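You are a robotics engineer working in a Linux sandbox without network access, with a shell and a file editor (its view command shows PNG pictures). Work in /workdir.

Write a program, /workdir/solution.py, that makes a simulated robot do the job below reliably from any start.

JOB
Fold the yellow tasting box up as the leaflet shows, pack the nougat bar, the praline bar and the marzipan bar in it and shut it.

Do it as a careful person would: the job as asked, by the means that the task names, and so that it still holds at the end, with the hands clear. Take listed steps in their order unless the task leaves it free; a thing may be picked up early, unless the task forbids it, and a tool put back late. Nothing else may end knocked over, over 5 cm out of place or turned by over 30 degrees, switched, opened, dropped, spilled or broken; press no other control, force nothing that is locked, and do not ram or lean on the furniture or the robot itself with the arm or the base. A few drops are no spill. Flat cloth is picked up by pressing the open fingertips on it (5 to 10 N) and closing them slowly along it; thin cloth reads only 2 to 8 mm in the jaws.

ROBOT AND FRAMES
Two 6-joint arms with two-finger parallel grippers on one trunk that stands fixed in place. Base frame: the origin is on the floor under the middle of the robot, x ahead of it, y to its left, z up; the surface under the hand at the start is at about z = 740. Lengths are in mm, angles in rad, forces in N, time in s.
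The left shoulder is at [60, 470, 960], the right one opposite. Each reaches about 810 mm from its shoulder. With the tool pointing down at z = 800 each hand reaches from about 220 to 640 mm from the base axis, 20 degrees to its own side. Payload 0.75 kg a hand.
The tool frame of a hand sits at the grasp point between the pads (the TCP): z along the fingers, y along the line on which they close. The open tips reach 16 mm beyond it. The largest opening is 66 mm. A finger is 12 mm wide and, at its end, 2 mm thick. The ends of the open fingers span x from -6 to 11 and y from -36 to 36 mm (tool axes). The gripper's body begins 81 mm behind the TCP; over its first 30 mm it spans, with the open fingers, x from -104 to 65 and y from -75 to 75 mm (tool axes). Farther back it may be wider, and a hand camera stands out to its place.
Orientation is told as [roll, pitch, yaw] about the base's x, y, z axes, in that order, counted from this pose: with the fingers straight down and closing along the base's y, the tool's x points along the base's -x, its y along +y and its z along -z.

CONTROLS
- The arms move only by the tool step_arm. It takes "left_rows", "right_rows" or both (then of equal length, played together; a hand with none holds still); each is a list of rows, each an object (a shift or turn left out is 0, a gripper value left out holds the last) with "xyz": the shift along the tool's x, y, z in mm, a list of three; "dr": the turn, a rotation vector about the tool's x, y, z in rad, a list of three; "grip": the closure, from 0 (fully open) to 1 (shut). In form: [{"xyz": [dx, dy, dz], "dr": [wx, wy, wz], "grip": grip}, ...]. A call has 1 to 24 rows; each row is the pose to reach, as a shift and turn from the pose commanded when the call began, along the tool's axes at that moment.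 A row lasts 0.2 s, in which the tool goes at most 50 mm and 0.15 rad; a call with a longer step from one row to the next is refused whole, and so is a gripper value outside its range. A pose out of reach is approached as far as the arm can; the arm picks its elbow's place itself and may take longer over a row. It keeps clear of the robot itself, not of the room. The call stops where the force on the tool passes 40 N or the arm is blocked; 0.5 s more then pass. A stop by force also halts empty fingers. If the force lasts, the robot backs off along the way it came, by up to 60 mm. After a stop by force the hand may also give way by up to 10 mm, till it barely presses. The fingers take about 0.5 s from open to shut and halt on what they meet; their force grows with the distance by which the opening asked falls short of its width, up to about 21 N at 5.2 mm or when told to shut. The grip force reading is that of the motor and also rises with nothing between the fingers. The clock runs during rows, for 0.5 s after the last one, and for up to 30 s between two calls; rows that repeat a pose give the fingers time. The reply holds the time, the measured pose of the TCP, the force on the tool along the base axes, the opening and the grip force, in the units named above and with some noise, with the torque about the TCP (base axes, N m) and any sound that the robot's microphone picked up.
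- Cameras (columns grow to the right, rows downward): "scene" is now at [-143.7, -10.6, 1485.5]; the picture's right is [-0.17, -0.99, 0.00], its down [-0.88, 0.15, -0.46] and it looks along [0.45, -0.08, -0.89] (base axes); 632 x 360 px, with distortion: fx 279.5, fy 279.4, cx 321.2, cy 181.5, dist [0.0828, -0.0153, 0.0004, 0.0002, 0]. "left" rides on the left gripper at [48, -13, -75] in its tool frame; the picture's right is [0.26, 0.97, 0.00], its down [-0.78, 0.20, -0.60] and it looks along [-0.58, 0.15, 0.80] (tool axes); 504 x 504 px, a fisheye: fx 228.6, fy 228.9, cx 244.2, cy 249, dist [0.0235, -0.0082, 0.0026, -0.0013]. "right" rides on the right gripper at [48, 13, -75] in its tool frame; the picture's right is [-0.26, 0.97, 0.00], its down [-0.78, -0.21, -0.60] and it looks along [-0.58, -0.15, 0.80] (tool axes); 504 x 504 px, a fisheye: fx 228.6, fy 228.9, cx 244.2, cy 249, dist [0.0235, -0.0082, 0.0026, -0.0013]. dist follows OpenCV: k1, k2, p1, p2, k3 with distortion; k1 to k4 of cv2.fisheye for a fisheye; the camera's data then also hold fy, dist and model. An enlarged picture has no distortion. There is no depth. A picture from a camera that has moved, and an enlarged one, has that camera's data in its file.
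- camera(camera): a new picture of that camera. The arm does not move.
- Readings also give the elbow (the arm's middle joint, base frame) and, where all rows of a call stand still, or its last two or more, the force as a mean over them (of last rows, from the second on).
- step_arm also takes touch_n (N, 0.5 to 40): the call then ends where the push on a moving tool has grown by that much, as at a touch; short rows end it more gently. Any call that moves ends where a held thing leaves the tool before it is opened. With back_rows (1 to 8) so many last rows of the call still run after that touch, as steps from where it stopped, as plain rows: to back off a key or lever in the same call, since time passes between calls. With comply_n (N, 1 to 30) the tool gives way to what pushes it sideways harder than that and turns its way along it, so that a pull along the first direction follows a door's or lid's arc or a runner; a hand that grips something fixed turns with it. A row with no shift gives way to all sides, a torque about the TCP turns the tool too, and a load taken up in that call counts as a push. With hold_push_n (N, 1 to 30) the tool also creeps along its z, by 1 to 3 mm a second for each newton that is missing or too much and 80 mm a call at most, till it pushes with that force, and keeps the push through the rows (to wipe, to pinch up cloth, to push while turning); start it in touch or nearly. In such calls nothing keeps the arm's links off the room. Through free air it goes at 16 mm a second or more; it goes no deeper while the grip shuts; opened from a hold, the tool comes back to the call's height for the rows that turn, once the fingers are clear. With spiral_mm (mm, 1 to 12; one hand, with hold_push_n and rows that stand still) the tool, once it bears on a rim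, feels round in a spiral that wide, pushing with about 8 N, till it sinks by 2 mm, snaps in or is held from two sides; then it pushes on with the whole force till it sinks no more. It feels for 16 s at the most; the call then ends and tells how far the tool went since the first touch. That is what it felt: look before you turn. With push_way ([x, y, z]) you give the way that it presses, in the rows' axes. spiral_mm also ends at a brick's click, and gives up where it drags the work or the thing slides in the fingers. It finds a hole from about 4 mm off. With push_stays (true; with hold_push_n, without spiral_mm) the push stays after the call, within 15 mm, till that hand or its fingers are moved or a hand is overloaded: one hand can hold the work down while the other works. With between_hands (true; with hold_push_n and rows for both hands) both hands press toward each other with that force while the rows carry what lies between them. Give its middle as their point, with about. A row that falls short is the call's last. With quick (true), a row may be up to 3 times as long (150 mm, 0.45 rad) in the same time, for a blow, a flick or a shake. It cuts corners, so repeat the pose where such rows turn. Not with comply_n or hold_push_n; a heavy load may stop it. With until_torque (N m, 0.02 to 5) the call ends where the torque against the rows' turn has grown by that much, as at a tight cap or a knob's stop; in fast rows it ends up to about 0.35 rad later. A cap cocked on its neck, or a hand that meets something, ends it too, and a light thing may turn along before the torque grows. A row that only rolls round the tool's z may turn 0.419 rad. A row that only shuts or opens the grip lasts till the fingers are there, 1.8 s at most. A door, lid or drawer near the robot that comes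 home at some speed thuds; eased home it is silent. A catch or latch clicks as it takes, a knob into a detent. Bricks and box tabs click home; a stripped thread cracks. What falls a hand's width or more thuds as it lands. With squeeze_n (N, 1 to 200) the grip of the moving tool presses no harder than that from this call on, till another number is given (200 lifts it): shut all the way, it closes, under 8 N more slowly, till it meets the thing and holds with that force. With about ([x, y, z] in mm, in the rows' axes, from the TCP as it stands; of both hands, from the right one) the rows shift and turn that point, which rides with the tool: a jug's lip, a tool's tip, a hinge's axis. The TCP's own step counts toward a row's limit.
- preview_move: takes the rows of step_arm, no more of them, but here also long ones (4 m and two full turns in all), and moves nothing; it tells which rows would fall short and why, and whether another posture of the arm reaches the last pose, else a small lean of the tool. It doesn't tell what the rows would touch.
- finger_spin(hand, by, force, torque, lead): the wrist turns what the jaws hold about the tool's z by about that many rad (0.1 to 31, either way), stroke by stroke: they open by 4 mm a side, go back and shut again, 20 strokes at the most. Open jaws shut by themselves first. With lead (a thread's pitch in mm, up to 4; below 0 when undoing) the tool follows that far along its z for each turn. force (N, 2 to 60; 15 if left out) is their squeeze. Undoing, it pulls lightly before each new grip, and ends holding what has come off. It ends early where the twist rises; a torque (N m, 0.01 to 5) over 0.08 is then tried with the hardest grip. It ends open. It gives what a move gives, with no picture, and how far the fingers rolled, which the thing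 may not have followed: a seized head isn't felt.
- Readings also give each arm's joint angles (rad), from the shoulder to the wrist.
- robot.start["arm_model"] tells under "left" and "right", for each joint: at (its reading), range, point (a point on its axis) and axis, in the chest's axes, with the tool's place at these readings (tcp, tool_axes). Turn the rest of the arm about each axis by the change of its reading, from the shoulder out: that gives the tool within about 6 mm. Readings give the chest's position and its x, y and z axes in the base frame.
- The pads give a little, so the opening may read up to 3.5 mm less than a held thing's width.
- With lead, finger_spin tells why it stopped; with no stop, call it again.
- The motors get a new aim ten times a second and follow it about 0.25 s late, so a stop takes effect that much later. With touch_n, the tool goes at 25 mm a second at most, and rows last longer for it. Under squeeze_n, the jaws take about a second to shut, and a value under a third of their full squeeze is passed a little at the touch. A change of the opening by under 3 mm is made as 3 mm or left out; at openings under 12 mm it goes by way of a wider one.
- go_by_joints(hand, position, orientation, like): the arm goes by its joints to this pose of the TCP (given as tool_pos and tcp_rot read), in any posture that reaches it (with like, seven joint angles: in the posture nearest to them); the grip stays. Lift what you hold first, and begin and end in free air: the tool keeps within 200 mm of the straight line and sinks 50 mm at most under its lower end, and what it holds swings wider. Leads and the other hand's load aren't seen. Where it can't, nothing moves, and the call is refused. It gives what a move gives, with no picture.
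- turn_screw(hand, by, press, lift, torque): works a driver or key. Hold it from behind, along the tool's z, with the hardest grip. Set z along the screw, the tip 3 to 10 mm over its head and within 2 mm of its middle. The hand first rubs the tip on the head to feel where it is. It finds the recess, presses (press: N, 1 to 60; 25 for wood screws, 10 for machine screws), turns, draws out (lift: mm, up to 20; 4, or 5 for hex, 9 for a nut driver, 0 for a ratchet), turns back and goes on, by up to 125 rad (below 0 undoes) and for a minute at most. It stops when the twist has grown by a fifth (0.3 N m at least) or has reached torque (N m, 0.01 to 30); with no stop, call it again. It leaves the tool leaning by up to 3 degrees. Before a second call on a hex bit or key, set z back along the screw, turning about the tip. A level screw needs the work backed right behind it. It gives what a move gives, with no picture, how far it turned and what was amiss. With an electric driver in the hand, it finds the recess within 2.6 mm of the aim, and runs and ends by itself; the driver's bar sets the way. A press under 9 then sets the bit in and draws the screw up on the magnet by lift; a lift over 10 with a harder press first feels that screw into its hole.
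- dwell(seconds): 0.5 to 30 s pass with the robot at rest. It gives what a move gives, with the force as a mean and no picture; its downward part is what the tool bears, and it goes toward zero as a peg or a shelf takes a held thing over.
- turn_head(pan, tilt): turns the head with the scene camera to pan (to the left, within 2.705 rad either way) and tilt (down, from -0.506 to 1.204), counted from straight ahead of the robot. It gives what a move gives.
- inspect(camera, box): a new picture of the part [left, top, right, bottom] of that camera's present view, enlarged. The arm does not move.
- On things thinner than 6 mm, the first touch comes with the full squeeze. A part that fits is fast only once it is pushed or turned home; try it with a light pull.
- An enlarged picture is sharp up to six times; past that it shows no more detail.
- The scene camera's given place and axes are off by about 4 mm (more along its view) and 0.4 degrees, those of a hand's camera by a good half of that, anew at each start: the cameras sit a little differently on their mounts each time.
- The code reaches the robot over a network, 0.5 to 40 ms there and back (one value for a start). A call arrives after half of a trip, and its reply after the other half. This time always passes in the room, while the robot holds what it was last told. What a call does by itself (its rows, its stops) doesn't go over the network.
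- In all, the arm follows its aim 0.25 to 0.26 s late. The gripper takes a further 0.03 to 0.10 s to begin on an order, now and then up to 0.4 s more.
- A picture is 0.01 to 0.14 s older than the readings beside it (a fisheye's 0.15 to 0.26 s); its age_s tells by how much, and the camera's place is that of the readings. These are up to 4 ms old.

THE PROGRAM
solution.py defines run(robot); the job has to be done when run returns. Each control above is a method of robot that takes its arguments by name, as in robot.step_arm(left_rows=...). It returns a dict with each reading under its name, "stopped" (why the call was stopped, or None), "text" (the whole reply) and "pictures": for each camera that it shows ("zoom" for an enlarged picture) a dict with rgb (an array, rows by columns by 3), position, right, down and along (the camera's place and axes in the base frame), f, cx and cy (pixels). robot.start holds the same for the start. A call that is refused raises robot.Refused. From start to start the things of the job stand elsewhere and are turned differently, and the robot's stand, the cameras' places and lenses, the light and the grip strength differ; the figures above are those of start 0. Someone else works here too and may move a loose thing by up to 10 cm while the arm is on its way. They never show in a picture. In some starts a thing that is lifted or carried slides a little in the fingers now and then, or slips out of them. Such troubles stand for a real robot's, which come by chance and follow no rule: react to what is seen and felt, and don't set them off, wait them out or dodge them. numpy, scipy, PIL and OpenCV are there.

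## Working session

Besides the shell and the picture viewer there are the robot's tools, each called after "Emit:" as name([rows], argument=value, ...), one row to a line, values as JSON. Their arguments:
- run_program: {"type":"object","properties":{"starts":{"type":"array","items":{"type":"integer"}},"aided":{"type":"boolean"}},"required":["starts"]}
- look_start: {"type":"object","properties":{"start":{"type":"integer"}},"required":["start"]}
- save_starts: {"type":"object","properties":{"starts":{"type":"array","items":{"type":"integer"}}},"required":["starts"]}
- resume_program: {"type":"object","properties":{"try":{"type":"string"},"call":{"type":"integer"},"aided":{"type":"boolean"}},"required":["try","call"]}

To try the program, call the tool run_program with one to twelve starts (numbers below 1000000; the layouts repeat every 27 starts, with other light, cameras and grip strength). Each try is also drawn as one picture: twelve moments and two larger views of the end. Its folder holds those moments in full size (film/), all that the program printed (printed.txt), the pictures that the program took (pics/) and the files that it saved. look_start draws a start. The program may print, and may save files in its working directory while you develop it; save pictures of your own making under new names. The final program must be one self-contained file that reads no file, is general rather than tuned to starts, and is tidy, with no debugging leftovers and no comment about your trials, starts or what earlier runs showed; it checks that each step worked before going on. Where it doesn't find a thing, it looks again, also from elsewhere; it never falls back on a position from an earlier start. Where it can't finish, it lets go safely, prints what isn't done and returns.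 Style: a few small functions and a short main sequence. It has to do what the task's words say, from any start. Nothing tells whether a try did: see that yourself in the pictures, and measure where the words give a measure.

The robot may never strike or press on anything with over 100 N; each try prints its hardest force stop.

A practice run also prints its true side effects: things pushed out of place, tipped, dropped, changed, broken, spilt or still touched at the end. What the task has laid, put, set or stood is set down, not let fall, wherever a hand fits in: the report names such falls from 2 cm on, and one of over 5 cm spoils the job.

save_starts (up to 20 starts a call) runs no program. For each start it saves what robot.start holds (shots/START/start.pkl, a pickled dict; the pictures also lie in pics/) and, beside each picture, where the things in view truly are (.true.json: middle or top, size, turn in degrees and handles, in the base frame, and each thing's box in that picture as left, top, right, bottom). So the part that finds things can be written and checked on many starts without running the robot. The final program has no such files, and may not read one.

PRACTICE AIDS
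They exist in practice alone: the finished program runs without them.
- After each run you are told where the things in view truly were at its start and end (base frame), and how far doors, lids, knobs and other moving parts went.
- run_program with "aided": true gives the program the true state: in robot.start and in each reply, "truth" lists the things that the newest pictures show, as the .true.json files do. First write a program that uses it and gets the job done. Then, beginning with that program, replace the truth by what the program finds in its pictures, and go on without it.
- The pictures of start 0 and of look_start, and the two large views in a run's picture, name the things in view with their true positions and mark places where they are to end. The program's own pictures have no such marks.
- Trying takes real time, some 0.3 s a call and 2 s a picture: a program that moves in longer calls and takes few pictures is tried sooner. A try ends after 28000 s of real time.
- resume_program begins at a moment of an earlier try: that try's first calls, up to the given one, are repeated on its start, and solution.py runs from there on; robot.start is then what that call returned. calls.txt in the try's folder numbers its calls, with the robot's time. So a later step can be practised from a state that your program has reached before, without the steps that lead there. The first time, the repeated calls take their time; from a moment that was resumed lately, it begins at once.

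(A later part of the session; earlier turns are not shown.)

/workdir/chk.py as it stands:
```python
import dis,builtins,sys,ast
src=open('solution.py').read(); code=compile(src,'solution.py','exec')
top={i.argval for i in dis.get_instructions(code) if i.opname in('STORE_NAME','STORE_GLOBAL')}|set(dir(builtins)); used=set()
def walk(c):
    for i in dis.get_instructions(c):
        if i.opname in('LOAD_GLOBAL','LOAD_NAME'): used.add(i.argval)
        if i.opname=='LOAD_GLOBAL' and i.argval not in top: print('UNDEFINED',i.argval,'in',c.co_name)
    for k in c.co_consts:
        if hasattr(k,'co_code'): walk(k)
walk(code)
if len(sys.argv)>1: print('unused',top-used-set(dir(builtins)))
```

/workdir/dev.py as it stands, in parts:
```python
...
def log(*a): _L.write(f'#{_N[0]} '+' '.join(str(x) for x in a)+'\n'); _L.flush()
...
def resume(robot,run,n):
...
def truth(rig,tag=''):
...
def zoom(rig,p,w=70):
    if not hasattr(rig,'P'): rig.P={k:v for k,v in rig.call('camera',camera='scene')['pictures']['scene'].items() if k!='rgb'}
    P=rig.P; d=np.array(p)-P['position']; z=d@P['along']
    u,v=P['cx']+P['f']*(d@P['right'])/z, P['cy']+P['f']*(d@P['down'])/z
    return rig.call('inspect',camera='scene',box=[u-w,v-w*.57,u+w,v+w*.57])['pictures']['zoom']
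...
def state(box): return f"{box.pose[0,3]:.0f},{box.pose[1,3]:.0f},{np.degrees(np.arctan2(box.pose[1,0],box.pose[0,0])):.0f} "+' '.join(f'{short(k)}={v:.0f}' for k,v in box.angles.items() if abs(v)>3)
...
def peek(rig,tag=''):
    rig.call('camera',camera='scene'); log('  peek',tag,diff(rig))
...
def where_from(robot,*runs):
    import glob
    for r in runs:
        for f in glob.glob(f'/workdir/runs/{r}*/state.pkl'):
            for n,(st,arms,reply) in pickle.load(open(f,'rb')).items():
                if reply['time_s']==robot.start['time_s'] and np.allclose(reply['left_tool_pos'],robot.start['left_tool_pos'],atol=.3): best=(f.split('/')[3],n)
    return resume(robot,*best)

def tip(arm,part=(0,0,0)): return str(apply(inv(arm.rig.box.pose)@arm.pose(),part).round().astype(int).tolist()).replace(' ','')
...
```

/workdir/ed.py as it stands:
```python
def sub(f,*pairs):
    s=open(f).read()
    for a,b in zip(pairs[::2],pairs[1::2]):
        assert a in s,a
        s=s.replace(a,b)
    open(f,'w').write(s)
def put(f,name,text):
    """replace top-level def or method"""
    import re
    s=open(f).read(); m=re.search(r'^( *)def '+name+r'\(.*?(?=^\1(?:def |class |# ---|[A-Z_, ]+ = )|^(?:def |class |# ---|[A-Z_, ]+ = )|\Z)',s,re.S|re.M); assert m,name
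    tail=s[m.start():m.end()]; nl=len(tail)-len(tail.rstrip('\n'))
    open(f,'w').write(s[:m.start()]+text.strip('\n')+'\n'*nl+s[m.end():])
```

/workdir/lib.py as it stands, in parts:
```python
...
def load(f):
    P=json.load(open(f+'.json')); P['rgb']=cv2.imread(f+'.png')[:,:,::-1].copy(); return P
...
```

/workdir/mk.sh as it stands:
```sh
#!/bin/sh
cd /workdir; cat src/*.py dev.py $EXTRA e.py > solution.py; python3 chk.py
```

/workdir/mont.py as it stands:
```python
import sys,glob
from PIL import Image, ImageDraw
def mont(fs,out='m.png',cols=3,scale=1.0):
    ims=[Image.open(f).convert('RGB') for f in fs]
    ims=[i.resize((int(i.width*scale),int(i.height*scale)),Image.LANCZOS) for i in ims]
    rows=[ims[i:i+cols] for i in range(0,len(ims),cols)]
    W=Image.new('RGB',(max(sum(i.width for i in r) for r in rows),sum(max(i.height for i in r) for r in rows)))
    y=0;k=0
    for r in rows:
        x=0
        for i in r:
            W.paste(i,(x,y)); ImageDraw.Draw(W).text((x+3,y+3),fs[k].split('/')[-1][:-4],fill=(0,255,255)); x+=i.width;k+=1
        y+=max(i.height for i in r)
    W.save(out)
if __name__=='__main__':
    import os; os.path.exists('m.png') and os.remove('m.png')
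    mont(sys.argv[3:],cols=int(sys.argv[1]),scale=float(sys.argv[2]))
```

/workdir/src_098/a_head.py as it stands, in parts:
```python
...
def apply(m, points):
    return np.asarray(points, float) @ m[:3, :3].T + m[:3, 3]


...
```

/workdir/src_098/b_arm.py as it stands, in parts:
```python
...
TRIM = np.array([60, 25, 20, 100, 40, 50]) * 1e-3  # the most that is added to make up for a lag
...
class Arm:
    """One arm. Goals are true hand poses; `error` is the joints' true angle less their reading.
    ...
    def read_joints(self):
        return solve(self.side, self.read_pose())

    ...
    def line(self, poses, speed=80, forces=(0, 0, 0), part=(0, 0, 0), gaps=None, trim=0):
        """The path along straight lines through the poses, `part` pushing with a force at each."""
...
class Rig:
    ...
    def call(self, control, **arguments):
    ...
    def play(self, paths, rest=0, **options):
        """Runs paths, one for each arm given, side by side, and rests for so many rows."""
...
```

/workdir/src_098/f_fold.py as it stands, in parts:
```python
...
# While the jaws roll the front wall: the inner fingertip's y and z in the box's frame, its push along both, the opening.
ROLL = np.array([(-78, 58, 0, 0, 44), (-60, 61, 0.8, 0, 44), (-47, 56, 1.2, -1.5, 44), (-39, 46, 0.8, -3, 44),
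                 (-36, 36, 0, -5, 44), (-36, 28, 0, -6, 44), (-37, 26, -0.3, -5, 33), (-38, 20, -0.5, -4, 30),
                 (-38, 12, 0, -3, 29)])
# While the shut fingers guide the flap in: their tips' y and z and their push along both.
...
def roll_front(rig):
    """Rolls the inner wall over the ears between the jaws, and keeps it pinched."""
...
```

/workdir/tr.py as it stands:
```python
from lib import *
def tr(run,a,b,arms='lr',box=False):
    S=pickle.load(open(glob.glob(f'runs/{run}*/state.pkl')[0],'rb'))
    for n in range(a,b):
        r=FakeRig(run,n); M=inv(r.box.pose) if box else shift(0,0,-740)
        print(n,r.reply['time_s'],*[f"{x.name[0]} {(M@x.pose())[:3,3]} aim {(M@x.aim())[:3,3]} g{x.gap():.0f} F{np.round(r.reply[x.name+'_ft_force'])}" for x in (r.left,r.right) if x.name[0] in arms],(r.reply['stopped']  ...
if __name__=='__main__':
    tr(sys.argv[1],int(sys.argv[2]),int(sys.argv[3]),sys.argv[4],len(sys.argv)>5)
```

```bash
cd /workdir && python3 tr.py 098_start11 280 296 r b; echo; python3 tr.py 098_start12 262 276 r b; echo; python3 tr.py 098_start13 259 274 r b; grep -n "lock_front" runs/098_start{4,7,8}*/log.txt
```

```text
280 462.6 r [ 48.  -40.8  98.1] aim [ 47.9 -40.8 100.3] g40 F[ -8. -11.   2.] 
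281 468.1 r [  44.4 -129.3   57.4] aim [  45. -129.   58.] g43 F[1. 3. 4.] 
282 469.2 r [  44.3 -102.1   57. ] aim [  45. -100.   58.] g43 F[ -9. -11.   3.] 
283 470.4 r [ 47.1 -78.3  60.8] aim [ 45. -82.  61.] g43 F[-10. -11.   1.] 
284 471.3 r [ 47.1 -67.2  57.2] aim [ 45. -69.  56.] g43 F[-9. -9.  4.] 
285 472.2 r [ 46.5 -58.7  49.6] aim [ 45. -61.  46.] g43 F[-10. -12.  11.] 
286 473.1 r [ 45.6 -54.4  45.5] aim [ 45. -58.  36.] g42 F[ -8. -18.  21.] 
287 474.1 r [ 44.9 -53.6  43.8] aim [ 45. -58.  28.] g42 F[ -6. -17.  33.] 
288 475.0 r [ 43.3 -48.1  44.8] aim [ 45.  -53.5  26. ] g32 F[2. 4. 5.] stopped in row 1 (right hand):
289 475.7 r [ 43.2 -48.2  44.8] aim [ 43.3 -48.1  44.8] g33 F[3. 4. 5.] 
290 476.9 r [ 43.3 -48.1  44.8] aim [ 43.3 -48.1  44.8] g33 F[3. 4. 4.] 
291 477.7 r [ 43.2 -48.2  44.8] aim [ 43.3 -48.1  44.8] g33 F[5. 7. 6.] 
292 479.0 r [ 42.2 -48.6  45. ] aim [ 43.3 -48.1  44.8] g59 F[6. 8. 2.] 
293 480.1 r [ 41.9 -48.5  44.9] aim [ 43.3 -48.1  44.8] g59 F[5. 8. 1.] 
294 481.3 r [ 52.2 -48.8  83.6] aim [ 49.8 -48.9  89.1] g59 F[-1. -2. -6.] 
295 482.4 r [ 51.8 -49.3 125.2] aim [ 49.8 -48.9 132.4] g59 F[-1. -1. -6.] 

262 445.6 r [ 47.1 -44.5  93.9] aim [ 46.6 -43.3 100.8] g40 F[-7. -9.  2.] 
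263 451.5 r [  44.3 -127.3   53.9] aim [  45. -129.   58.] g43 F[1. 0. 4.] 
264 452.6 r [  44.1 -101.5   55.1] aim [  45. -100.   58.] g43 F[ -8. -10.   2.] 
265 453.8 r [ 48.2 -79.5  59.6] aim [ 45. -82.  61.] g43 F[-9. -9.  2.] 
266 454.8 r [ 48. -66.  56.] aim [ 45. -69.  56.] g43 F[-10.  -9.   4.] 
267 455.7 r [ 47.4 -59.5  51.6] aim [ 45. -61.  46.] g43 F[-11. -12.  11.] 
268 456.7 r [ 46.1 -57.   44.5] aim [ 45. -58.  36.] g42 F[-14. -22.  24.] 
269 457.9 r [ 44.2 -56.4  45. ] aim [ 45. -58.  28.] g44 F[-2. -2.  4.] stopped in row 2 (right hand):
270 458.6 r [ 43.9 -55.5  45.3] aim [ 44.2 -56.4  45. ] g41 F[-3. -2.  4.] 
271 459.8 r [ 43.9 -55.6  45.3] aim [ 44.2 -56.4  45. ] g41 F[-2. -2.  4.] 
272 460.5 r [ 42.8 -55.2  47.1] aim [ 43.9 -55.6  45.3] g44 F[ -9. -10.   3.] 
273 461.9 r [ 42.8 -55.3  47. ] aim [ 43.9 -55.6  45.3] g66 F[ -8. -10.   3.] 
274 463.0 r [ 42.7 -55.2  47.1] aim [ 43.9 -55.6  45.3] g66 F[-9. -9.  2.] 
275 464.2 r [ 50.3 -55.6  86.7] aim [ 50.1 -56.   89.7] g66 F[ 7.  7. -4.] 

259 430.5 r [ 52.2 -39.9  99.5] aim [ 50.7 -40.3 101.4] g40 F[-7. -8.  2.] 
260 436.1 r [  46.7 -128.3   57.2] aim [  45. -129.   58.] g43 F[1. 2. 3.] 
261 437.2 r [  45.6 -100.8   55.8] aim [  45. -100.   58.] g43 F[-7. -9.  2.] 
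262 438.4 r [ 48.1 -79.4  60.4] aim [ 45. -82.  61.] g43 F[-9. -9.  3.] 
263 439.3 r [ 48.1 -64.6  55.1] aim [ 45. -69.  56.] g43 F[ -8. -10.   4.] 
264 440.2 r [ 47.4 -59.3  50.1] aim [ 45. -61.  46.] g42 F[-14. -15.  13.] 
265 441.1 r [ 44.8 -57.4  45.3] aim [ 45. -58.  36.] g42 F[-14. -23.  22.] 
266 442.3 r [ 43.2 -56.8  45.8] aim [ 45. -58.  28.] g43 F[-3. -4.  4.] stopped in row 2 (right hand):
267 443.1 r [ 43.2 -56.9  45.8] aim [ 43.2 -56.8  45.8] g43 F[-3. -4.  4.] 
268 444.2 r [ 43.2 -56.9  45.8] aim [ 43.2 -56.8  45.8] g43 F[-4. -4.  3.] 
269 444.9 r [ 43.2 -56.9  45.8] aim [ 43.2 -56.9  45.8] g43 F[-3. -3.  4.] 
270 446.2 r [ 42.  -57.   45.8] aim [ 43.2 -56.9  45.8] g66 F[4. 6. 2.] 
271 447.3 r [ 41.9 -56.9  45.9] aim [ 43.2 -56.9  45.8] g66 F[4. 6. 2.] 
272 448.5 r [ 51.6 -56.1  83.8] aim [ 49.4 -57.2  90.1] g66 F[ 0.  2. -6.] 
273 449.6 r [ 51.7 -56.5 126.7] aim [ 49.4 -57.2 133.7] g66 F[-0. -1. -6.] 
runs/098_start4/log.txt:85:#234 lock_front
runs/098_start7/log.txt:91:#262 lock_front
runs/098_start8/log.txt:94:#292 lock_front
```

```bash
cd /workdir && python3 tr.py 098_start4 242 253 r b; echo; python3 tr.py 098_start7 270 281 r b; echo; python3 tr.py 098_start8 300 311 r b; echo; grep -A4 "lock_front" runs/098_start{4,7,8,11,12,13}*/log.txt | grep -v -- "^--" | cut -c1-170 | sed 's#runs/098_##; s#/log.txt##'
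```

```text
242 412.6 r [  45.9 -104.1   56.7] aim [  45. -100.   58.] g43 F[-8. -9.  3.] 
243 413.8 r [ 47.5 -77.8  59.3] aim [ 45. -82.  61.] g43 F[-9. -8.  2.] 
244 414.7 r [ 47.6 -66.2  55.2] aim [ 45. -69.  56.] g43 F[-9. -8.  4.] 
245 415.6 r [ 47.4 -58.1  45.2] aim [ 45. -61.  46.] g43 F[ -7. -10.   7.] 
246 416.6 r [ 45.5 -58.3  36. ] aim [ 45. -58.  36.] g43 F[ -5. -12.   9.] 
247 417.3 r [ 43.5 -56.5  32.6] aim [ 45. -58.  28.] g43 F[-1. -4. 14.] 
248 418.5 r [ 42.2 -52.5  29.7] aim [ 45.  -53.5  26. ] g34 F[-4. -9. 12.] 
249 419.8 r [ 41.1 -50.   25.4] aim [ 45. -53.  20.] g30 F[ 7.  4. 14.] 
250 420.5 r [ 42.2 -47.   18.8] aim [ 45.  -52.5  12. ] g31 F[ 6.  6. 14.] 
251 422.6 r [ 46.1 -47.6  11.5] aim [ 45. -57.   9.] g27 F[15. 13. -5.] 
252 425.2 r [ 45.5 -53.   11.1] aim [ 45. -57.   9.] g17 F[5. 6. 1.] 

270 454.8 r [  44.9 -102.4   56.7] aim [  45. -100.   58.] g43 F[-8. -9.  3.] 
271 455.9 r [ 48.9 -79.7  59.8] aim [ 45. -82.  61.] g43 F[ -9. -10.   1.] 
272 456.8 r [ 48.6 -65.7  54.9] aim [ 45. -69.  56.] g43 F[-10. -10.   3.] 
273 457.8 r [ 47.6 -56.9  48.4] aim [ 45. -61.  46.] g43 F[-12. -16.  10.] 
274 458.7 r [ 47.4 -56.3  43.2] aim [ 45. -58.  36.] g42 F[ -8. -18.  22.] 
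275 460.1 r [ 43.  -54.8  39.3] aim [ 45. -58.  28.] g43 F[-11. -20.  27.] 
276 461.3 r [ 40.7 -52.7  24.2] aim [ 45.  -53.5  26. ] g34 F[-1. -7. 14.] 
277 462.6 r [ 39.6 -52.2  19. ] aim [ 45. -53.  20.] g31 F[10.  6. 13.] 
278 463.5 r [ 39.9 -52.6  15.5] aim [ 45.  -52.5  12. ] g30 F[ 6.  8. 15.] 
279 465.6 r [ 39.4 -57.5  14. ] aim [ 45. -57.   9.] g8 F[ 5. 10.  0.] 
280 468.1 r [ 39.7 -57.5  14. ] aim [ 45. -57.   9.] g8 F[6. 7. 0.] 

300 496.4 r [  45.2 -100.8   58.4] aim [  45. -100.   58.] g44 F[ -8. -11.   3.] 
301 497.6 r [ 47.1 -78.5  61. ] aim [ 45. -82.  61.] g44 F[-10. -11.   2.] 
302 498.5 r [ 47.  -65.8  55. ] aim [ 45. -69.  56.] g44 F[-10.  -9.   2.] 
303 499.6 r [ 46.3 -57.1  47.7] aim [ 45. -61.  46.] g44 F[-7. -9.  6.] 
304 500.6 r [ 46.6 -58.7  37.3] aim [ 45. -58.  36.] g45 F[-3. -9. 10.] 
305 501.4 r [ 45.  -58.7  27.2] aim [ 45. -58.  28.] g44 F[ 0. -4.  8.] 
306 502.1 r [ 44.5 -56.8  25. ] aim [ 45.  -53.5  26. ] g33 F[ -6. -10.   8.] 
307 503.4 r [ 42.9 -54.4  20.3] aim [ 45. -53.  20.] g30 F[ -5. -10.   9.] 
308 504.3 r [ 43.  -50.3  14. ] aim [ 45.  -52.5  12. ] g30 F[2. 2. 6.] 
309 506.4 r [ 43.4 -53.1  12.6] aim [ 45. -57.   9.] g20 F[11. 11. -2.] 
310 508.6 r [ 43.8 -56.   12.6] aim [ 45. -57.   9.] g13 F[6. 6. 0.] 

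start4:#234 lock_front
start4-#236  look l [1,0,1] 0.01 428,6,-85 d(-1,3,-0) IW=47/0 WT=6/46
start4-#238   held (-38, 22) [-40,21,2]
start4-#240  look r [3,1,2] 0.02 426,9,-86 d(-3,-2,-2) IW=47/9 WT=6/46
start4-#257  look l [0,-7,3] 0.02 425,12,-86 tilt2 d(-4,-1,-1) RFE=90 IW=120/110 FW=91 WT=59/70 RS=87 LFE=90 LS=87
start7:#262 lock_front
start7-#264  look l [-1,-1,0] 0.00 422,6,-87 d(-2,-1,-0)
start7-#266   held (-38, 22) [-42,21,4]
start7-#268  look r [-1,-1,0] 0.01 422,9,-87 d(0,-1,-1)
start7-#283  look l [1,-1,0] 0.02 423,12,-87 tilt1 d(-2,-3,-0) RFE=90 IW=119/110 FW=91 WT=60/70 RS=87 LFE=90 LS=87
start8:#292 lock_front
start8-#294  look l [0,0,0] 0.01 444,10,-88 d(-3,-7,-1)
start8-#296   held (-38, 22) [-39,23,7]
start8-#298  look r [-1,-1,0] 0.01 445,10,-88 d(-3,-5,-1)
start8-#315  look l [-3,0,-3] 0.02 445,13,-88 d(-3,-8,-1) RFE=90 IW=110 FW=90 WT=70 RS=88 LFE=90 LS=88
start11:#274 lock_front
start11-#276  look l [0,0,1] 0.01 433,7,-86 d(-5,-3,-1) WT=50/42
start11-#278   held (-38, 22) [-41,22,5]
start11-#280  look r [-1,-1,0] 0.02 433,8,-86 d(-4,-2,-1) WT=50/41
start11:#288 PRINT lock_front: a move fell short: stopped in row 1 (right hand): the force on the tool passed its limit at 40 N (the readings are from af
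start11-#299  survey 0.03 456,9,-80 d(-5,-2,0) LS=83
start11-#299 slide
start11-#301  look l [-1,0,-1] 0.11 456,9,-80 d(-5,-2,0) IW=14 WT=50/43 FW=52/45
start11-#311  survey 0.03 429,0,-90 d(-5,-2,0)
start11:#311 lock_front
start11-#313  look l [1,0,0] 0.01 429,0,-90 d(-5,-2,-0) IW=14/8 WT=50/42
start11-#315   held (-38, 22) [-43,23,4]
start11-#317  look r [0,-1,0] 0.01 429,3,-90 d(-4,-3,-1) LS=77 IW=14/22 WT=50/42
start11:#325 PRINT lock_front: a move fell short: stopped in row 1 (right hand): the force on the tool passed its limit at 40 N (the readings are from af
start11-#336  survey 0.03 440,3,-87 d(-6,-3,1) LS=82
start11-#336 slide
start11-#338  look l [-1,-1,0] 0.04 440,3,-87 d(-5,-3,0) IW=22 WT=50/43
start11-#347  survey 0.03 429,2,-90 d(-5,-3,1)
start11:#347 lock_front
start11-#349  look l [0,0,0] 0.01 429,2,-90 d(-5,-3,0) WT=50/42
start11-#351   held (-38, 22) [-40,23,4]
start11-#353  look r [0,0,-1] 0.02 430,3,-90 d(-5,-2,-1) IW=22/32
start11-#368  look l [1,-2,1] 0.02 430,6,-90 d(-6,-4,-0) RFE=90 FW=90 IW=118/110 WT=62/70 RS=87 LFE=90 LS=87
start12:#256 lock_front
start12-#258  look l [0,0,0] 0.01 442,8,-87 d(-10,-5,-0)
start12-#260   held (-38, 22) [-38,22,6]
start12-#262  look r [-2,0,1] 0.01 443,7,-87 d(-9,-2,-1)
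start12:#269 PRINT lock_front: a move fell short: stopped in row 2 (right hand): the force on the tool passed its limit at 41 N (the readings are from af
start12-#280  survey 0.03 466,10,-80 d(-9,-5,-1) LS=82
start12-#280 slide
start12-#282  look l [0,0,-1] 0.11 466,10,-80 d(-10,-4,-1) IW=13/0 FW=52
start12-#291  survey 0.02 434,4,-89 d(-9,-4,-1)
start12:#291 lock_front
start12-#293  look l [0,0,0] 0.01 434,4,-89 d(-9,-4,-1) IW=13/0
start12-#295   held (-38, 22) [-40,23,5]
start12-#297  look r [1,-3,-1] 0.01 434,6,-89 d(-8,-4,-1)
start12-#312  look l [3,-1,3] 0.02 434,8,-89 d(-9,-6,-1) RFE=90 FW=90 IW=114 WT=66 RS=87 LFE=90 LS=87
start13:#253 lock_front
start13-#255  look l [1,-1,0] 0.01 445,11,-89 d(-6,-7,-0)
start13-#257   held (-38, 22) [-40,23,4]
start13-#259  look r [0,-2,1] 0.01 445,13,-89 d(-5,-6,-1)
start13:#266 PRINT lock_front: a move fell short: stopped in row 2 (right hand): the force on the tool passed its limit at 46 N (the readings are from af
start13-#277  survey 0.03 450,15,-88 d(-7,-8,0) LS=82 IW=17/-0
start13:#277 lock_front
start13-#279  look l [0,0,-1] 0.01 450,15,-88 d(-7,-7,-0) IW=17/-0 FW=52
start13-#281   held (-38, 22) [-42,23,3]
start13-#283  look r [1,-3,0] 0.02 448,19,-88 d(-4,-8,-1)
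start13-#298  look l [-2,0,-2] 0.02 450,22,-88 d(-6,-10,-1) RFE=90 IW=110 FW=90 WT=70 RS=88 LFE=90 LS=88
```

```bash
cd /workdir && cat > e.py <<'EOF'
def track(self, poses, forces=(0, 0, 0), gaps=None):
    trim, gaps = np.zeros(6), np.broadcast_to(self.opening if gaps is None else gaps, len(poses))
    for i,(pose, force, gap) in enumerate(zip(poses, np.broadcast_to(forces, (len(poses), 3)), gaps)):
        self.rig.play({self: self.line([pose], 50, force, gaps=gap, trim=trim)})
        trim = np.clip(trim + 0.65 * (self.goal - self.read_joints()), -TRIM, TRIM)
        log('row',i,tip(self),self.rig.reply['right_ft_force'])
        if i>=2:
            zoom(self.rig,apply(self.rig.box.pose,[0,-55,30]),45); truth(self.rig)
        if i in(3,4,5): self.rig.call('camera',camera='left'); self.rig.call('camera',camera='right')
Arm.track=track
def experiment(robot):
    rig=where_from(robot,'098')
    roll_front(rig)
EOF
./mk.sh
```

```text
(no output)
```

Emit:
resume_program(try="098_start12", call=256, aided=true)

```text
start 12: the program ran to its end; ended at 435 s after 0 calls; force stops 0; side effects: none; picture: runs/099_start12/film.png
truly, at the start (base frame, mm): yellow tasting box middle [445.0, 135.0, 741.0], turned 147.0 degrees; nougat bar middle [435.0, -317.0, 750.0], turned -154.0 degrees; yellow tasting box inside top [444.0, 134.0, 743.0], turned 147.0 degrees; praline bar middle [574.0, -256.0, 750.0], turned 165.0 degrees; marzipan bar middle [468.0, 396.0, 750.0], turned 25.0 degrees; yellow tasting box lid flap middle [321.0, -54.0, 741.0], turned to 0.0 degrees (shut 90.0, open 0.0); yellow tasting box right side middle [361.0, 190.0, 741.0], turned to 0.0 degrees (shut 90.0, open 0.0); yellow tasting box right front ear middle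 [405.0, 258.0, 741.0], turned to 0.0 degrees (shut 90.0, open 0.0); yellow tasting box left lid wing middle [434.0, -46.0, 741.0], turned to 0.0 degrees (shut 90.0, open 0.0); yellow tasting box right back ear middle [318.0, 123.0, 741.0], turned to 0.0 degrees (shut 90.0, open 0.0); yellow tasting box lid middle [360.0, 5.0, 741.0], turned to -0.0 degrees (shut 90.0, open 0.0); yellow tasting box front wall middle [489.0, 203.0, 741.0], turned to -0.0 degrees (shut 90.0, open 0.0); yellow tasting box back wall middle [401.0, 68.0, 741.0], turned to -0.0 degrees (shut 90.0, open 0.0); yellow tasting box wall top middle [500.0, 221.0, 741.0], turned to -0.0 degrees (shut 90.0, open 0.0); yellow tasting box inner wall middle [512.0, 239.0, 741.0], turned to 0.0 degrees (shut 90.0, open 0.0); yellow tasting box right lid wing middle [283.0, 53.0, 741.0], turned to 0.0 degrees (shut 90.0, open 0.0)
truly, at the end (base frame, mm): yellow tasting box middle [442.0, 8.0, 742.0], turned -87.0 degrees; nougat bar middle [435.0, -317.0, 750.0], turned -154.0 degrees; yellow tasting box inside top [443.0, 8.0, 743.0], turned -87.0 degrees; praline bar middle [574.0, -256.0, 750.0], turned 165.0 degrees; marzipan bar middle [468.0, 396.0, 750.0], turned 25.0 degrees; yellow tasting box left side middle [437.0, 94.0, 760.0], turned to 75.5 degrees (shut 90.0, open 0.0); yellow tasting box left front ear middle [378.0, 69.0, 765.0], turned to 85.4 degrees (shut 90.0, open 0.0); yellow tasting box right front ear middle [385.0, -56.0, 762.0], turned to 85.3 degrees (shut 90.0, open 0.0); yellow tasting box right side middle [446.0, -75.0, 760.0], turned to 83.6 degrees (shut 90.0, open 0.0); yellow tasting box left back ear middle [499.0, 77.0, 764.0], turned to 82.6 degrees (shut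 90.0, open 0.0)
truly, parts that move: yellow tasting box lid flap turns from 90 (shut) to 0 (open) degrees: 0 at the start, 0 to 0.1 on the way, 0.1 at the end; yellow tasting box right side turns from 90 (shut) to 0 (open) degrees: 0 at the start, -0.1 to 139.8 on the way, 83.6 at the end; yellow tasting box right front ear turns from 90 (shut) to 0 (open) degrees: 0 at the start, -11.9 to 151.2 on the way, 85.3 at the end; yellow tasting box left lid wing turns from 90 (shut) to 0 (open) degrees: 0 at the start, 0 to 4.5 on the way, 1.4 at the end; yellow tasting box right back ear turns from 90 (shut) to 0 (open) degrees: 0 at the start, -11.9 to 147.5 on the way, 83.4 at the end; yellow tasting box lid turns from 90 (shut) to 0 (open) degrees: -0 at the start, -0.1 to 0.3 on the way, -0 at the end; yellow tasting box front wall turns from 90 (shut) to 0 (open) degrees: -0 at the start, -0.2 to 87.1 on the way, 44.5 at the end; yellow tasting box back wall turns from 90 (shut) to 0 (open) degrees: -0 at the start, -0.1 to 7.2 on the way, 0 at the end
```

```bash
cd /workdir && cat runs/099_start12/log.txt; sed -n 252,260p runs/098_start12/calls.txt | cut -c1-150; python3 tr.py 098_start12 253 258 lr
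```

```text
#0 EXC [('experiment', 1715), ('where_from', 1665)] UnboundLocalError("cannot access local variable 'best' where it is not associated with a value")
252 426.1 s step_arm
253 426.2 s camera
254 430.1 s step_arm
255 434.5 s step_arm
256 434.6 s inspect
257 437.8 s step_arm
258 437.9 s camera
259 439.5 s step_arm
260 441.0 s step_arm
253 426.1 l [450.6  42.5   5.6] aim [451.2  39.9   2. ] g0 F[ 3. -7. 27.] r [391.4 -42.2  96.2] aim [392.5 -40.7 100. ] g40 F[ 1. -0. -5.] 
254 430.1 l [449.4  40.8  84.6] aim [451.2  39.9  90. ] g0 F[-2.  1. -6.] r [393.2 -42.  181.4] aim [392.5 -40.7 188. ] g40 F[-0.  2. -7.] 
255 434.5 l [297.9 399.3 246.4] aim [300. 400. 240.] g0 F[ 9. -3.  2.] r [ 297.9 -402.7  244. ] aim [ 300. -400.  240.] g40 F[8. 2. 1.] 
256 434.5 l [297.9 399.3 246.4] aim [300. 400. 240.] g0 F[ 9. -3.  2.] r [ 297.9 -402.7  244. ] aim [ 300. -400.  240.] g40 F[8. 2. 1.] 
257 437.8 l [450.7  43.7  61.9] aim [452.1  42.5  65. ] g0 F[-10.   9.   3.] r [ 297.9 -402.8  244. ] aim [ 300. -400.  240.] g40 F[9. 5. 0.] 
```

```bash
cd /workdir && python3 - <<'EOF'
from ed import *
put('dev.py','where_from','''
def where_from(robot,*cands):
    """cands: (run, call); picks the one whose time matches"""
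    t=robot.start.get('time_s') or float(re.search(r'time_s: ([\\d.]+)',robot.start['text'])[1])
    def gap(c):
        return abs(pickle.load(open(f'/workdir/runs/{c[0]}/state.pkl','rb'))[c[1]][2]['time_s']-t)
    return resume(robot,*min(cands,key=gap))
''')
sub('e.py',"where_from(robot,'098')","resume(robot,'098_start12',256); log(list(robot.start), robot.start['text'][:200])")
EOF
./mk.sh
```

```text
(no output)
```

Emit:
resume_program(try="098_start12", call=256, aided=true)

```text
start 12: the program ran to its end; ended at 459 s after 21 calls; force stops 1, the hardest at 40 N; side effects: tasting is still touched; tasting inner is still touched; tasting left side is still touched; picture: runs/100_start12/film.png
truly, at the start (base frame, mm): yellow tasting box middle [445.0, 135.0, 741.0], turned 147.0 degrees; nougat bar middle [435.0, -317.0, 750.0], turned -154.0 degrees; yellow tasting box inside top [444.0, 134.0, 743.0], turned 147.0 degrees; praline bar middle [574.0, -256.0, 750.0], turned 165.0 degrees; marzipan bar middle [468.0, 396.0, 750.0], turned 25.0 degrees; yellow tasting box lid flap middle [321.0, -54.0, 741.0], turned to 0.0 degrees (shut 90.0, open 0.0); yellow tasting box right side middle [361.0, 190.0, 741.0], turned to 0.0 degrees (shut 90.0, open 0.0); yellow tasting box right front ear middle [405.0, 258.0, 741.0], turned to 0.0 degrees (shut 90.0, open 0.0); yellow tasting box left lid wing middle [434.0, -46.0, 741.0], turned to 0.0 degrees (shut 90.0, open 0.0); yellow tasting box right back ear middle [318.0, 123.0, 741.0], turned to 0.0 degrees (shut 90.0, open 0.0); yellow tasting box lid middle [360.0, 5.0, 741.0], turned to -0.0 degrees (shut 90.0, open 0.0); yellow tasting box front wall middle [489.0,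 203.0, 741.0], turned to -0.0 degrees (shut 90.0, open 0.0); yellow tasting box back wall middle [401.0, 68.0, 741.0], turned to -0.0 degrees (shut 90.0, open 0.0); yellow tasting box wall top middle [500.0, 221.0, 741.0], turned to -0.0 degrees (shut 90.0, open 0.0); yellow tasting box inner wall middle [512.0, 239.0, 741.0], turned to 0.0 degrees (shut 90.0, open 0.0); yellow tasting box right lid wing middle [283.0, 53.0, 741.0], turned to 0.0 degrees (shut 90.0, open 0.0)
truly, at the end (base frame, mm): yellow tasting box middle [445.0, 11.0, 741.0], turned -87.0 degrees; nougat bar middle [435.0, -317.0, 750.0], turned -154.0 degrees; yellow tasting box inside top [447.0, 12.0, 743.0], turned -87.0 degrees; praline bar middle [574.0, -256.0, 750.0], turned 165.0 degrees; marzipan bar middle [468.0, 396.0, 750.0], turned 25.0 degrees; yellow tasting box right front ear middle [398.0, -54.0, 762.0], turned to 107.8 degrees (shut 90.0, open 0.0); yellow tasting box left back ear middle [502.0, 78.0, 762.0], turned to 82.6 degrees (shut 90.0, open 0.0); yellow tasting box left side middle [440.0, 95.0, 760.0], turned to 83.3 degrees (shut 90.0, open 0.0); yellow tasting box wall top middle [388.0, 8.0, 780.0], turned to 66.0 degrees (shut 90.0, open 0.0); yellow tasting box inner wall middle [409.0, 9.0, 780.0], turned to 25.0 degrees (shut 90.0, open 0.0); yellow tasting box front wall middle [384.0, 8.0, 760.0], turned to 92.1 degrees (shut 90.0, open 0.0); yellow tasting box back wall middle [525.0, 16.0, 742.0], turned to 0.1 degrees (shut 90.0, open 0.0); yellow tasting box left front ear middle [390.0, 71.0, 762.0], turned to 109.0 degrees (shut 90.0, open 0.0); yellow tasting box right side middle [450.0, -72.0, 760.0], turned to 83.3 degrees (shut 90.0, open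 0.0); yellow tasting box right back ear middle [509.0, -47.0, 762.0], turned to 83.4 degrees (shut 90.0, open 0.0); yellow tasting box lid middle [600.0, 21.0, 742.0], turned to -0.1 degrees (shut 90.0, open 0.0)
truly, parts that move: yellow tasting box lid flap turns from 90 (shut) to 0 (open) degrees: 0 at the start, 0 to 0 on the way, 0 at the end; yellow tasting box right side turns from 90 (shut) to 0 (open) degrees: 0 at the start, 0 to 83.6 on the way, 83.3 at the end; yellow tasting box right front ear turns from 90 (shut) to 0 (open) degrees: 0 at the start, 0 to 125.4 on the way, 107.8 at the end; yellow tasting box left lid wing turns from 90 (shut) to 0 (open) degrees: 0 at the start, 0 to 0 on the way, 0 at the end; yellow tasting box right back ear turns from 90 (shut) to 0 (open) degrees: 0 at the start, 0 to 83.4 on the way, 83.4 at the end; yellow tasting box lid turns from 90 (shut) to 0 (open) degrees: -0 at the start, -0.1 to -0 on the way, -0.1 at the end; yellow tasting box front wall turns from 90 (shut) to 0 (open) degrees: -0 at the start, -0 to 93.6 on the way, 92.1 at the end; yellow tasting box back wall turns from 90 (shut) to 0 (open) degrees: -0 at the start, -0 to 0.1 on the way, 0.1 at the end
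```

```bash
cd /workdir && cut -c1-260 runs/100_start12/log.txt; ls runs/100_start12/pics/*.png; python3 mont.py 3 0.8 runs/100_start12/pics/*zoom*.png
```

```text
#256 ['stopped', 'text', 'time_s', 'left_tool_pos', 'left_tcp_rot', 'left_ft_force', 'left_moment', 'left_finger_gap', 'left_finger_force', 'left_joint angles', 'left_elbow', 'right_tool_pos', 'right_tcp_rot', 'right_ft_force', 'right_moment', 'right_finger_ga
#258  look l [0,0,0] 0.01 442,8,-87 d(-10,-4,-0) LBE=83 LS=76 LFE=85 FW=44 RBE=83 WT=45 RS=84 RFE=85
#260   held (-38, 22) [-38,22,5]
#262  look r [-2,-1,1] 0.01 443,8,-87 d(-10,-3,-0)
#264 row 0 [44,-102,55] [-8.0, -9.1, 2.2]
#265 row 1 [48,-79,60] [-9.7, -9.5, 2.0]
#266 row 2 [48,-66,56] [-10.7, -9.0, 3.1]
#268   TRUE  443,9,-87 LBE=83 LS=76 RFE=90 IW=4 WT=56 FW=87 LFE=97 RS=83 RBE=83
#269 row 3 [47,-59,51] [-9.6, -12.1, 12.9]
#270   TRUE  443,9,-87 LBE=83 LS=78 RFE=125 WT=54 IW=14 FW=94 LFE=107 RS=82 RBE=83
#273 row 4 [46,-56,44] [-15.8, -23.6, 23.6]
#274   TRUE  444,10,-87 RFE=108 LBE=83 LS=83 WT=64 IW=27 FW=92 LFE=109 RS=83 RBE=83
#277 EXC [('experiment', 1715), ('roll_front', 1144), ('track', 1706), ('_p', 1701), ('play', 350)] Trouble('a move fell short: stopped in row 2 (right hand): the force on the tool passed its limit at 40 N (the readings are from after the stop); the commanded 
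runs/100_start12/pics/297_zoom.png
runs/100_start12/pics/299_left.png
runs/100_start12/pics/303_right.png
runs/100_start12/pics/308_scene.png
runs/100_start12/pics/309_zoom.png
runs/100_start12/pics/311_zoom.png
runs/100_start12/pics/312_left.png
runs/100_start12/pics/313_right.png
runs/100_start12/pics/315_zoom.png
runs/100_start12/pics/316_left.png
runs/100_start12/pics/317_right.png
```

View /workdir/m.png

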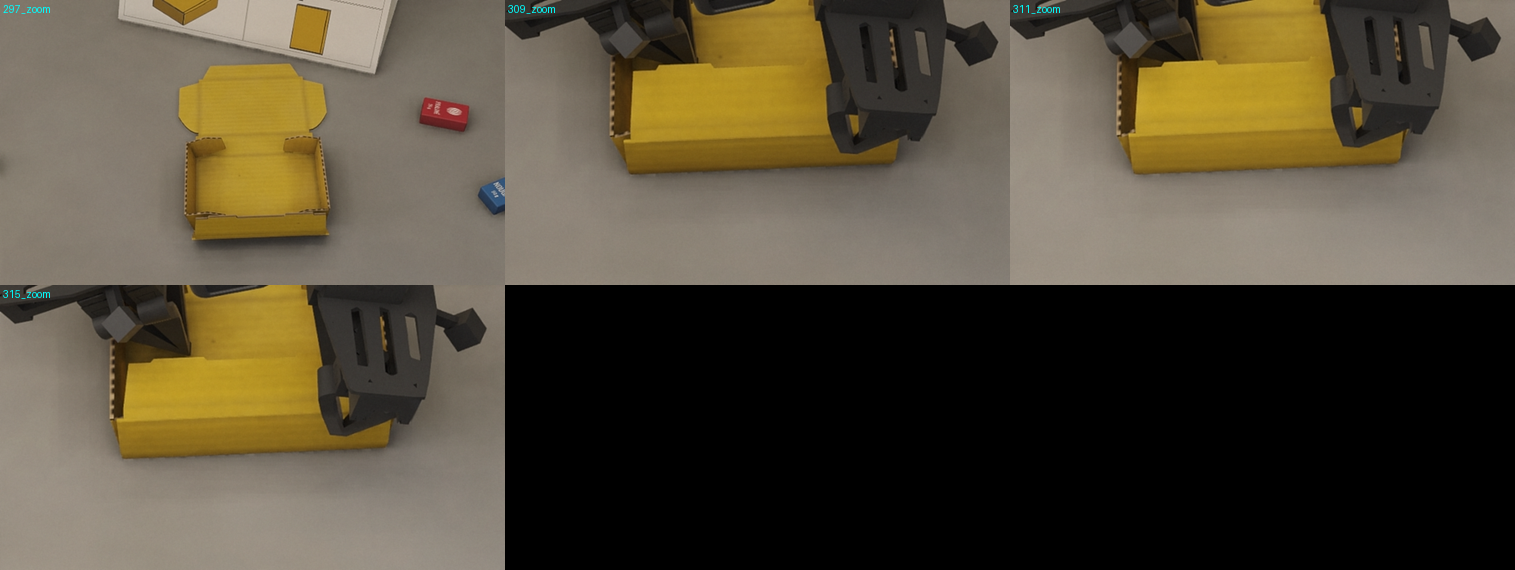

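```bash
cd /workdir && python3 - <<'EOF'
from ed import *
sub('src/f_fold.py','''ROLL = np.array([(-78, 58, 0, 0, 44), (-60, 61, 0.8, 0, 44), (-47, 56, 1.2, -1.5, 44), (-39, 46, 0.8, -3, 44),
                 (-36, 36, 0, -5, 44), (-36, 28, 0, -6, 44), (-37, 26, -0.3, -5, 33), (-38, 20, -0.5, -4, 30),
                 (-38, 12, 0, -3, 29)])''','''ROLL = np.array([(-78, 58, 0, 0, 44), (-63, 61, 0.4, 0, 44), (-51, 56, 0.4, -2, 44), (-44, 47, 0, -4, 44),
                 (-41, 37, 0, -5, 44), (-39, 28, 0, -6, 44), (-38, 26, -0.3, -5, 33), (-38, 20, -0.5, -4, 30),
                 (-38, 12, 0, -3, 29)])''')
EOF
cat > e.py <<'EOF'
def track(self, poses, forces=(0, 0, 0), gaps=None):
    trim, gaps = np.zeros(6), np.broadcast_to(self.opening if gaps is None else gaps, len(poses))
    for i,(pose, force, gap) in enumerate(zip(poses, np.broadcast_to(forces, (len(poses), 3)), gaps)):
        self.rig.play({self: self.line([pose], 50, force, gaps=gap, trim=trim)})
        trim = np.clip(trim + 0.65 * (self.goal - self.read_joints()), -TRIM, TRIM)
        log('row',i,tip(self,-gap/2*Y),self.rig.reply['right_ft_force'])
        if i>=1:
            zoom(self.rig,apply(self.rig.box.pose,[0,-55,30]),45); truth(self.rig)
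Arm.track=track
OFF=-4
def experiment(robot):
    ROLL[2:6,0]+=OFF
    rig=where_from(robot,('098_start12',256),('098_start11',274),('098_start13',253))
    roll_front(rig); peek(rig); log(rig.right.gap())
EOF
./mk.sh
```

```text
(no output)
```

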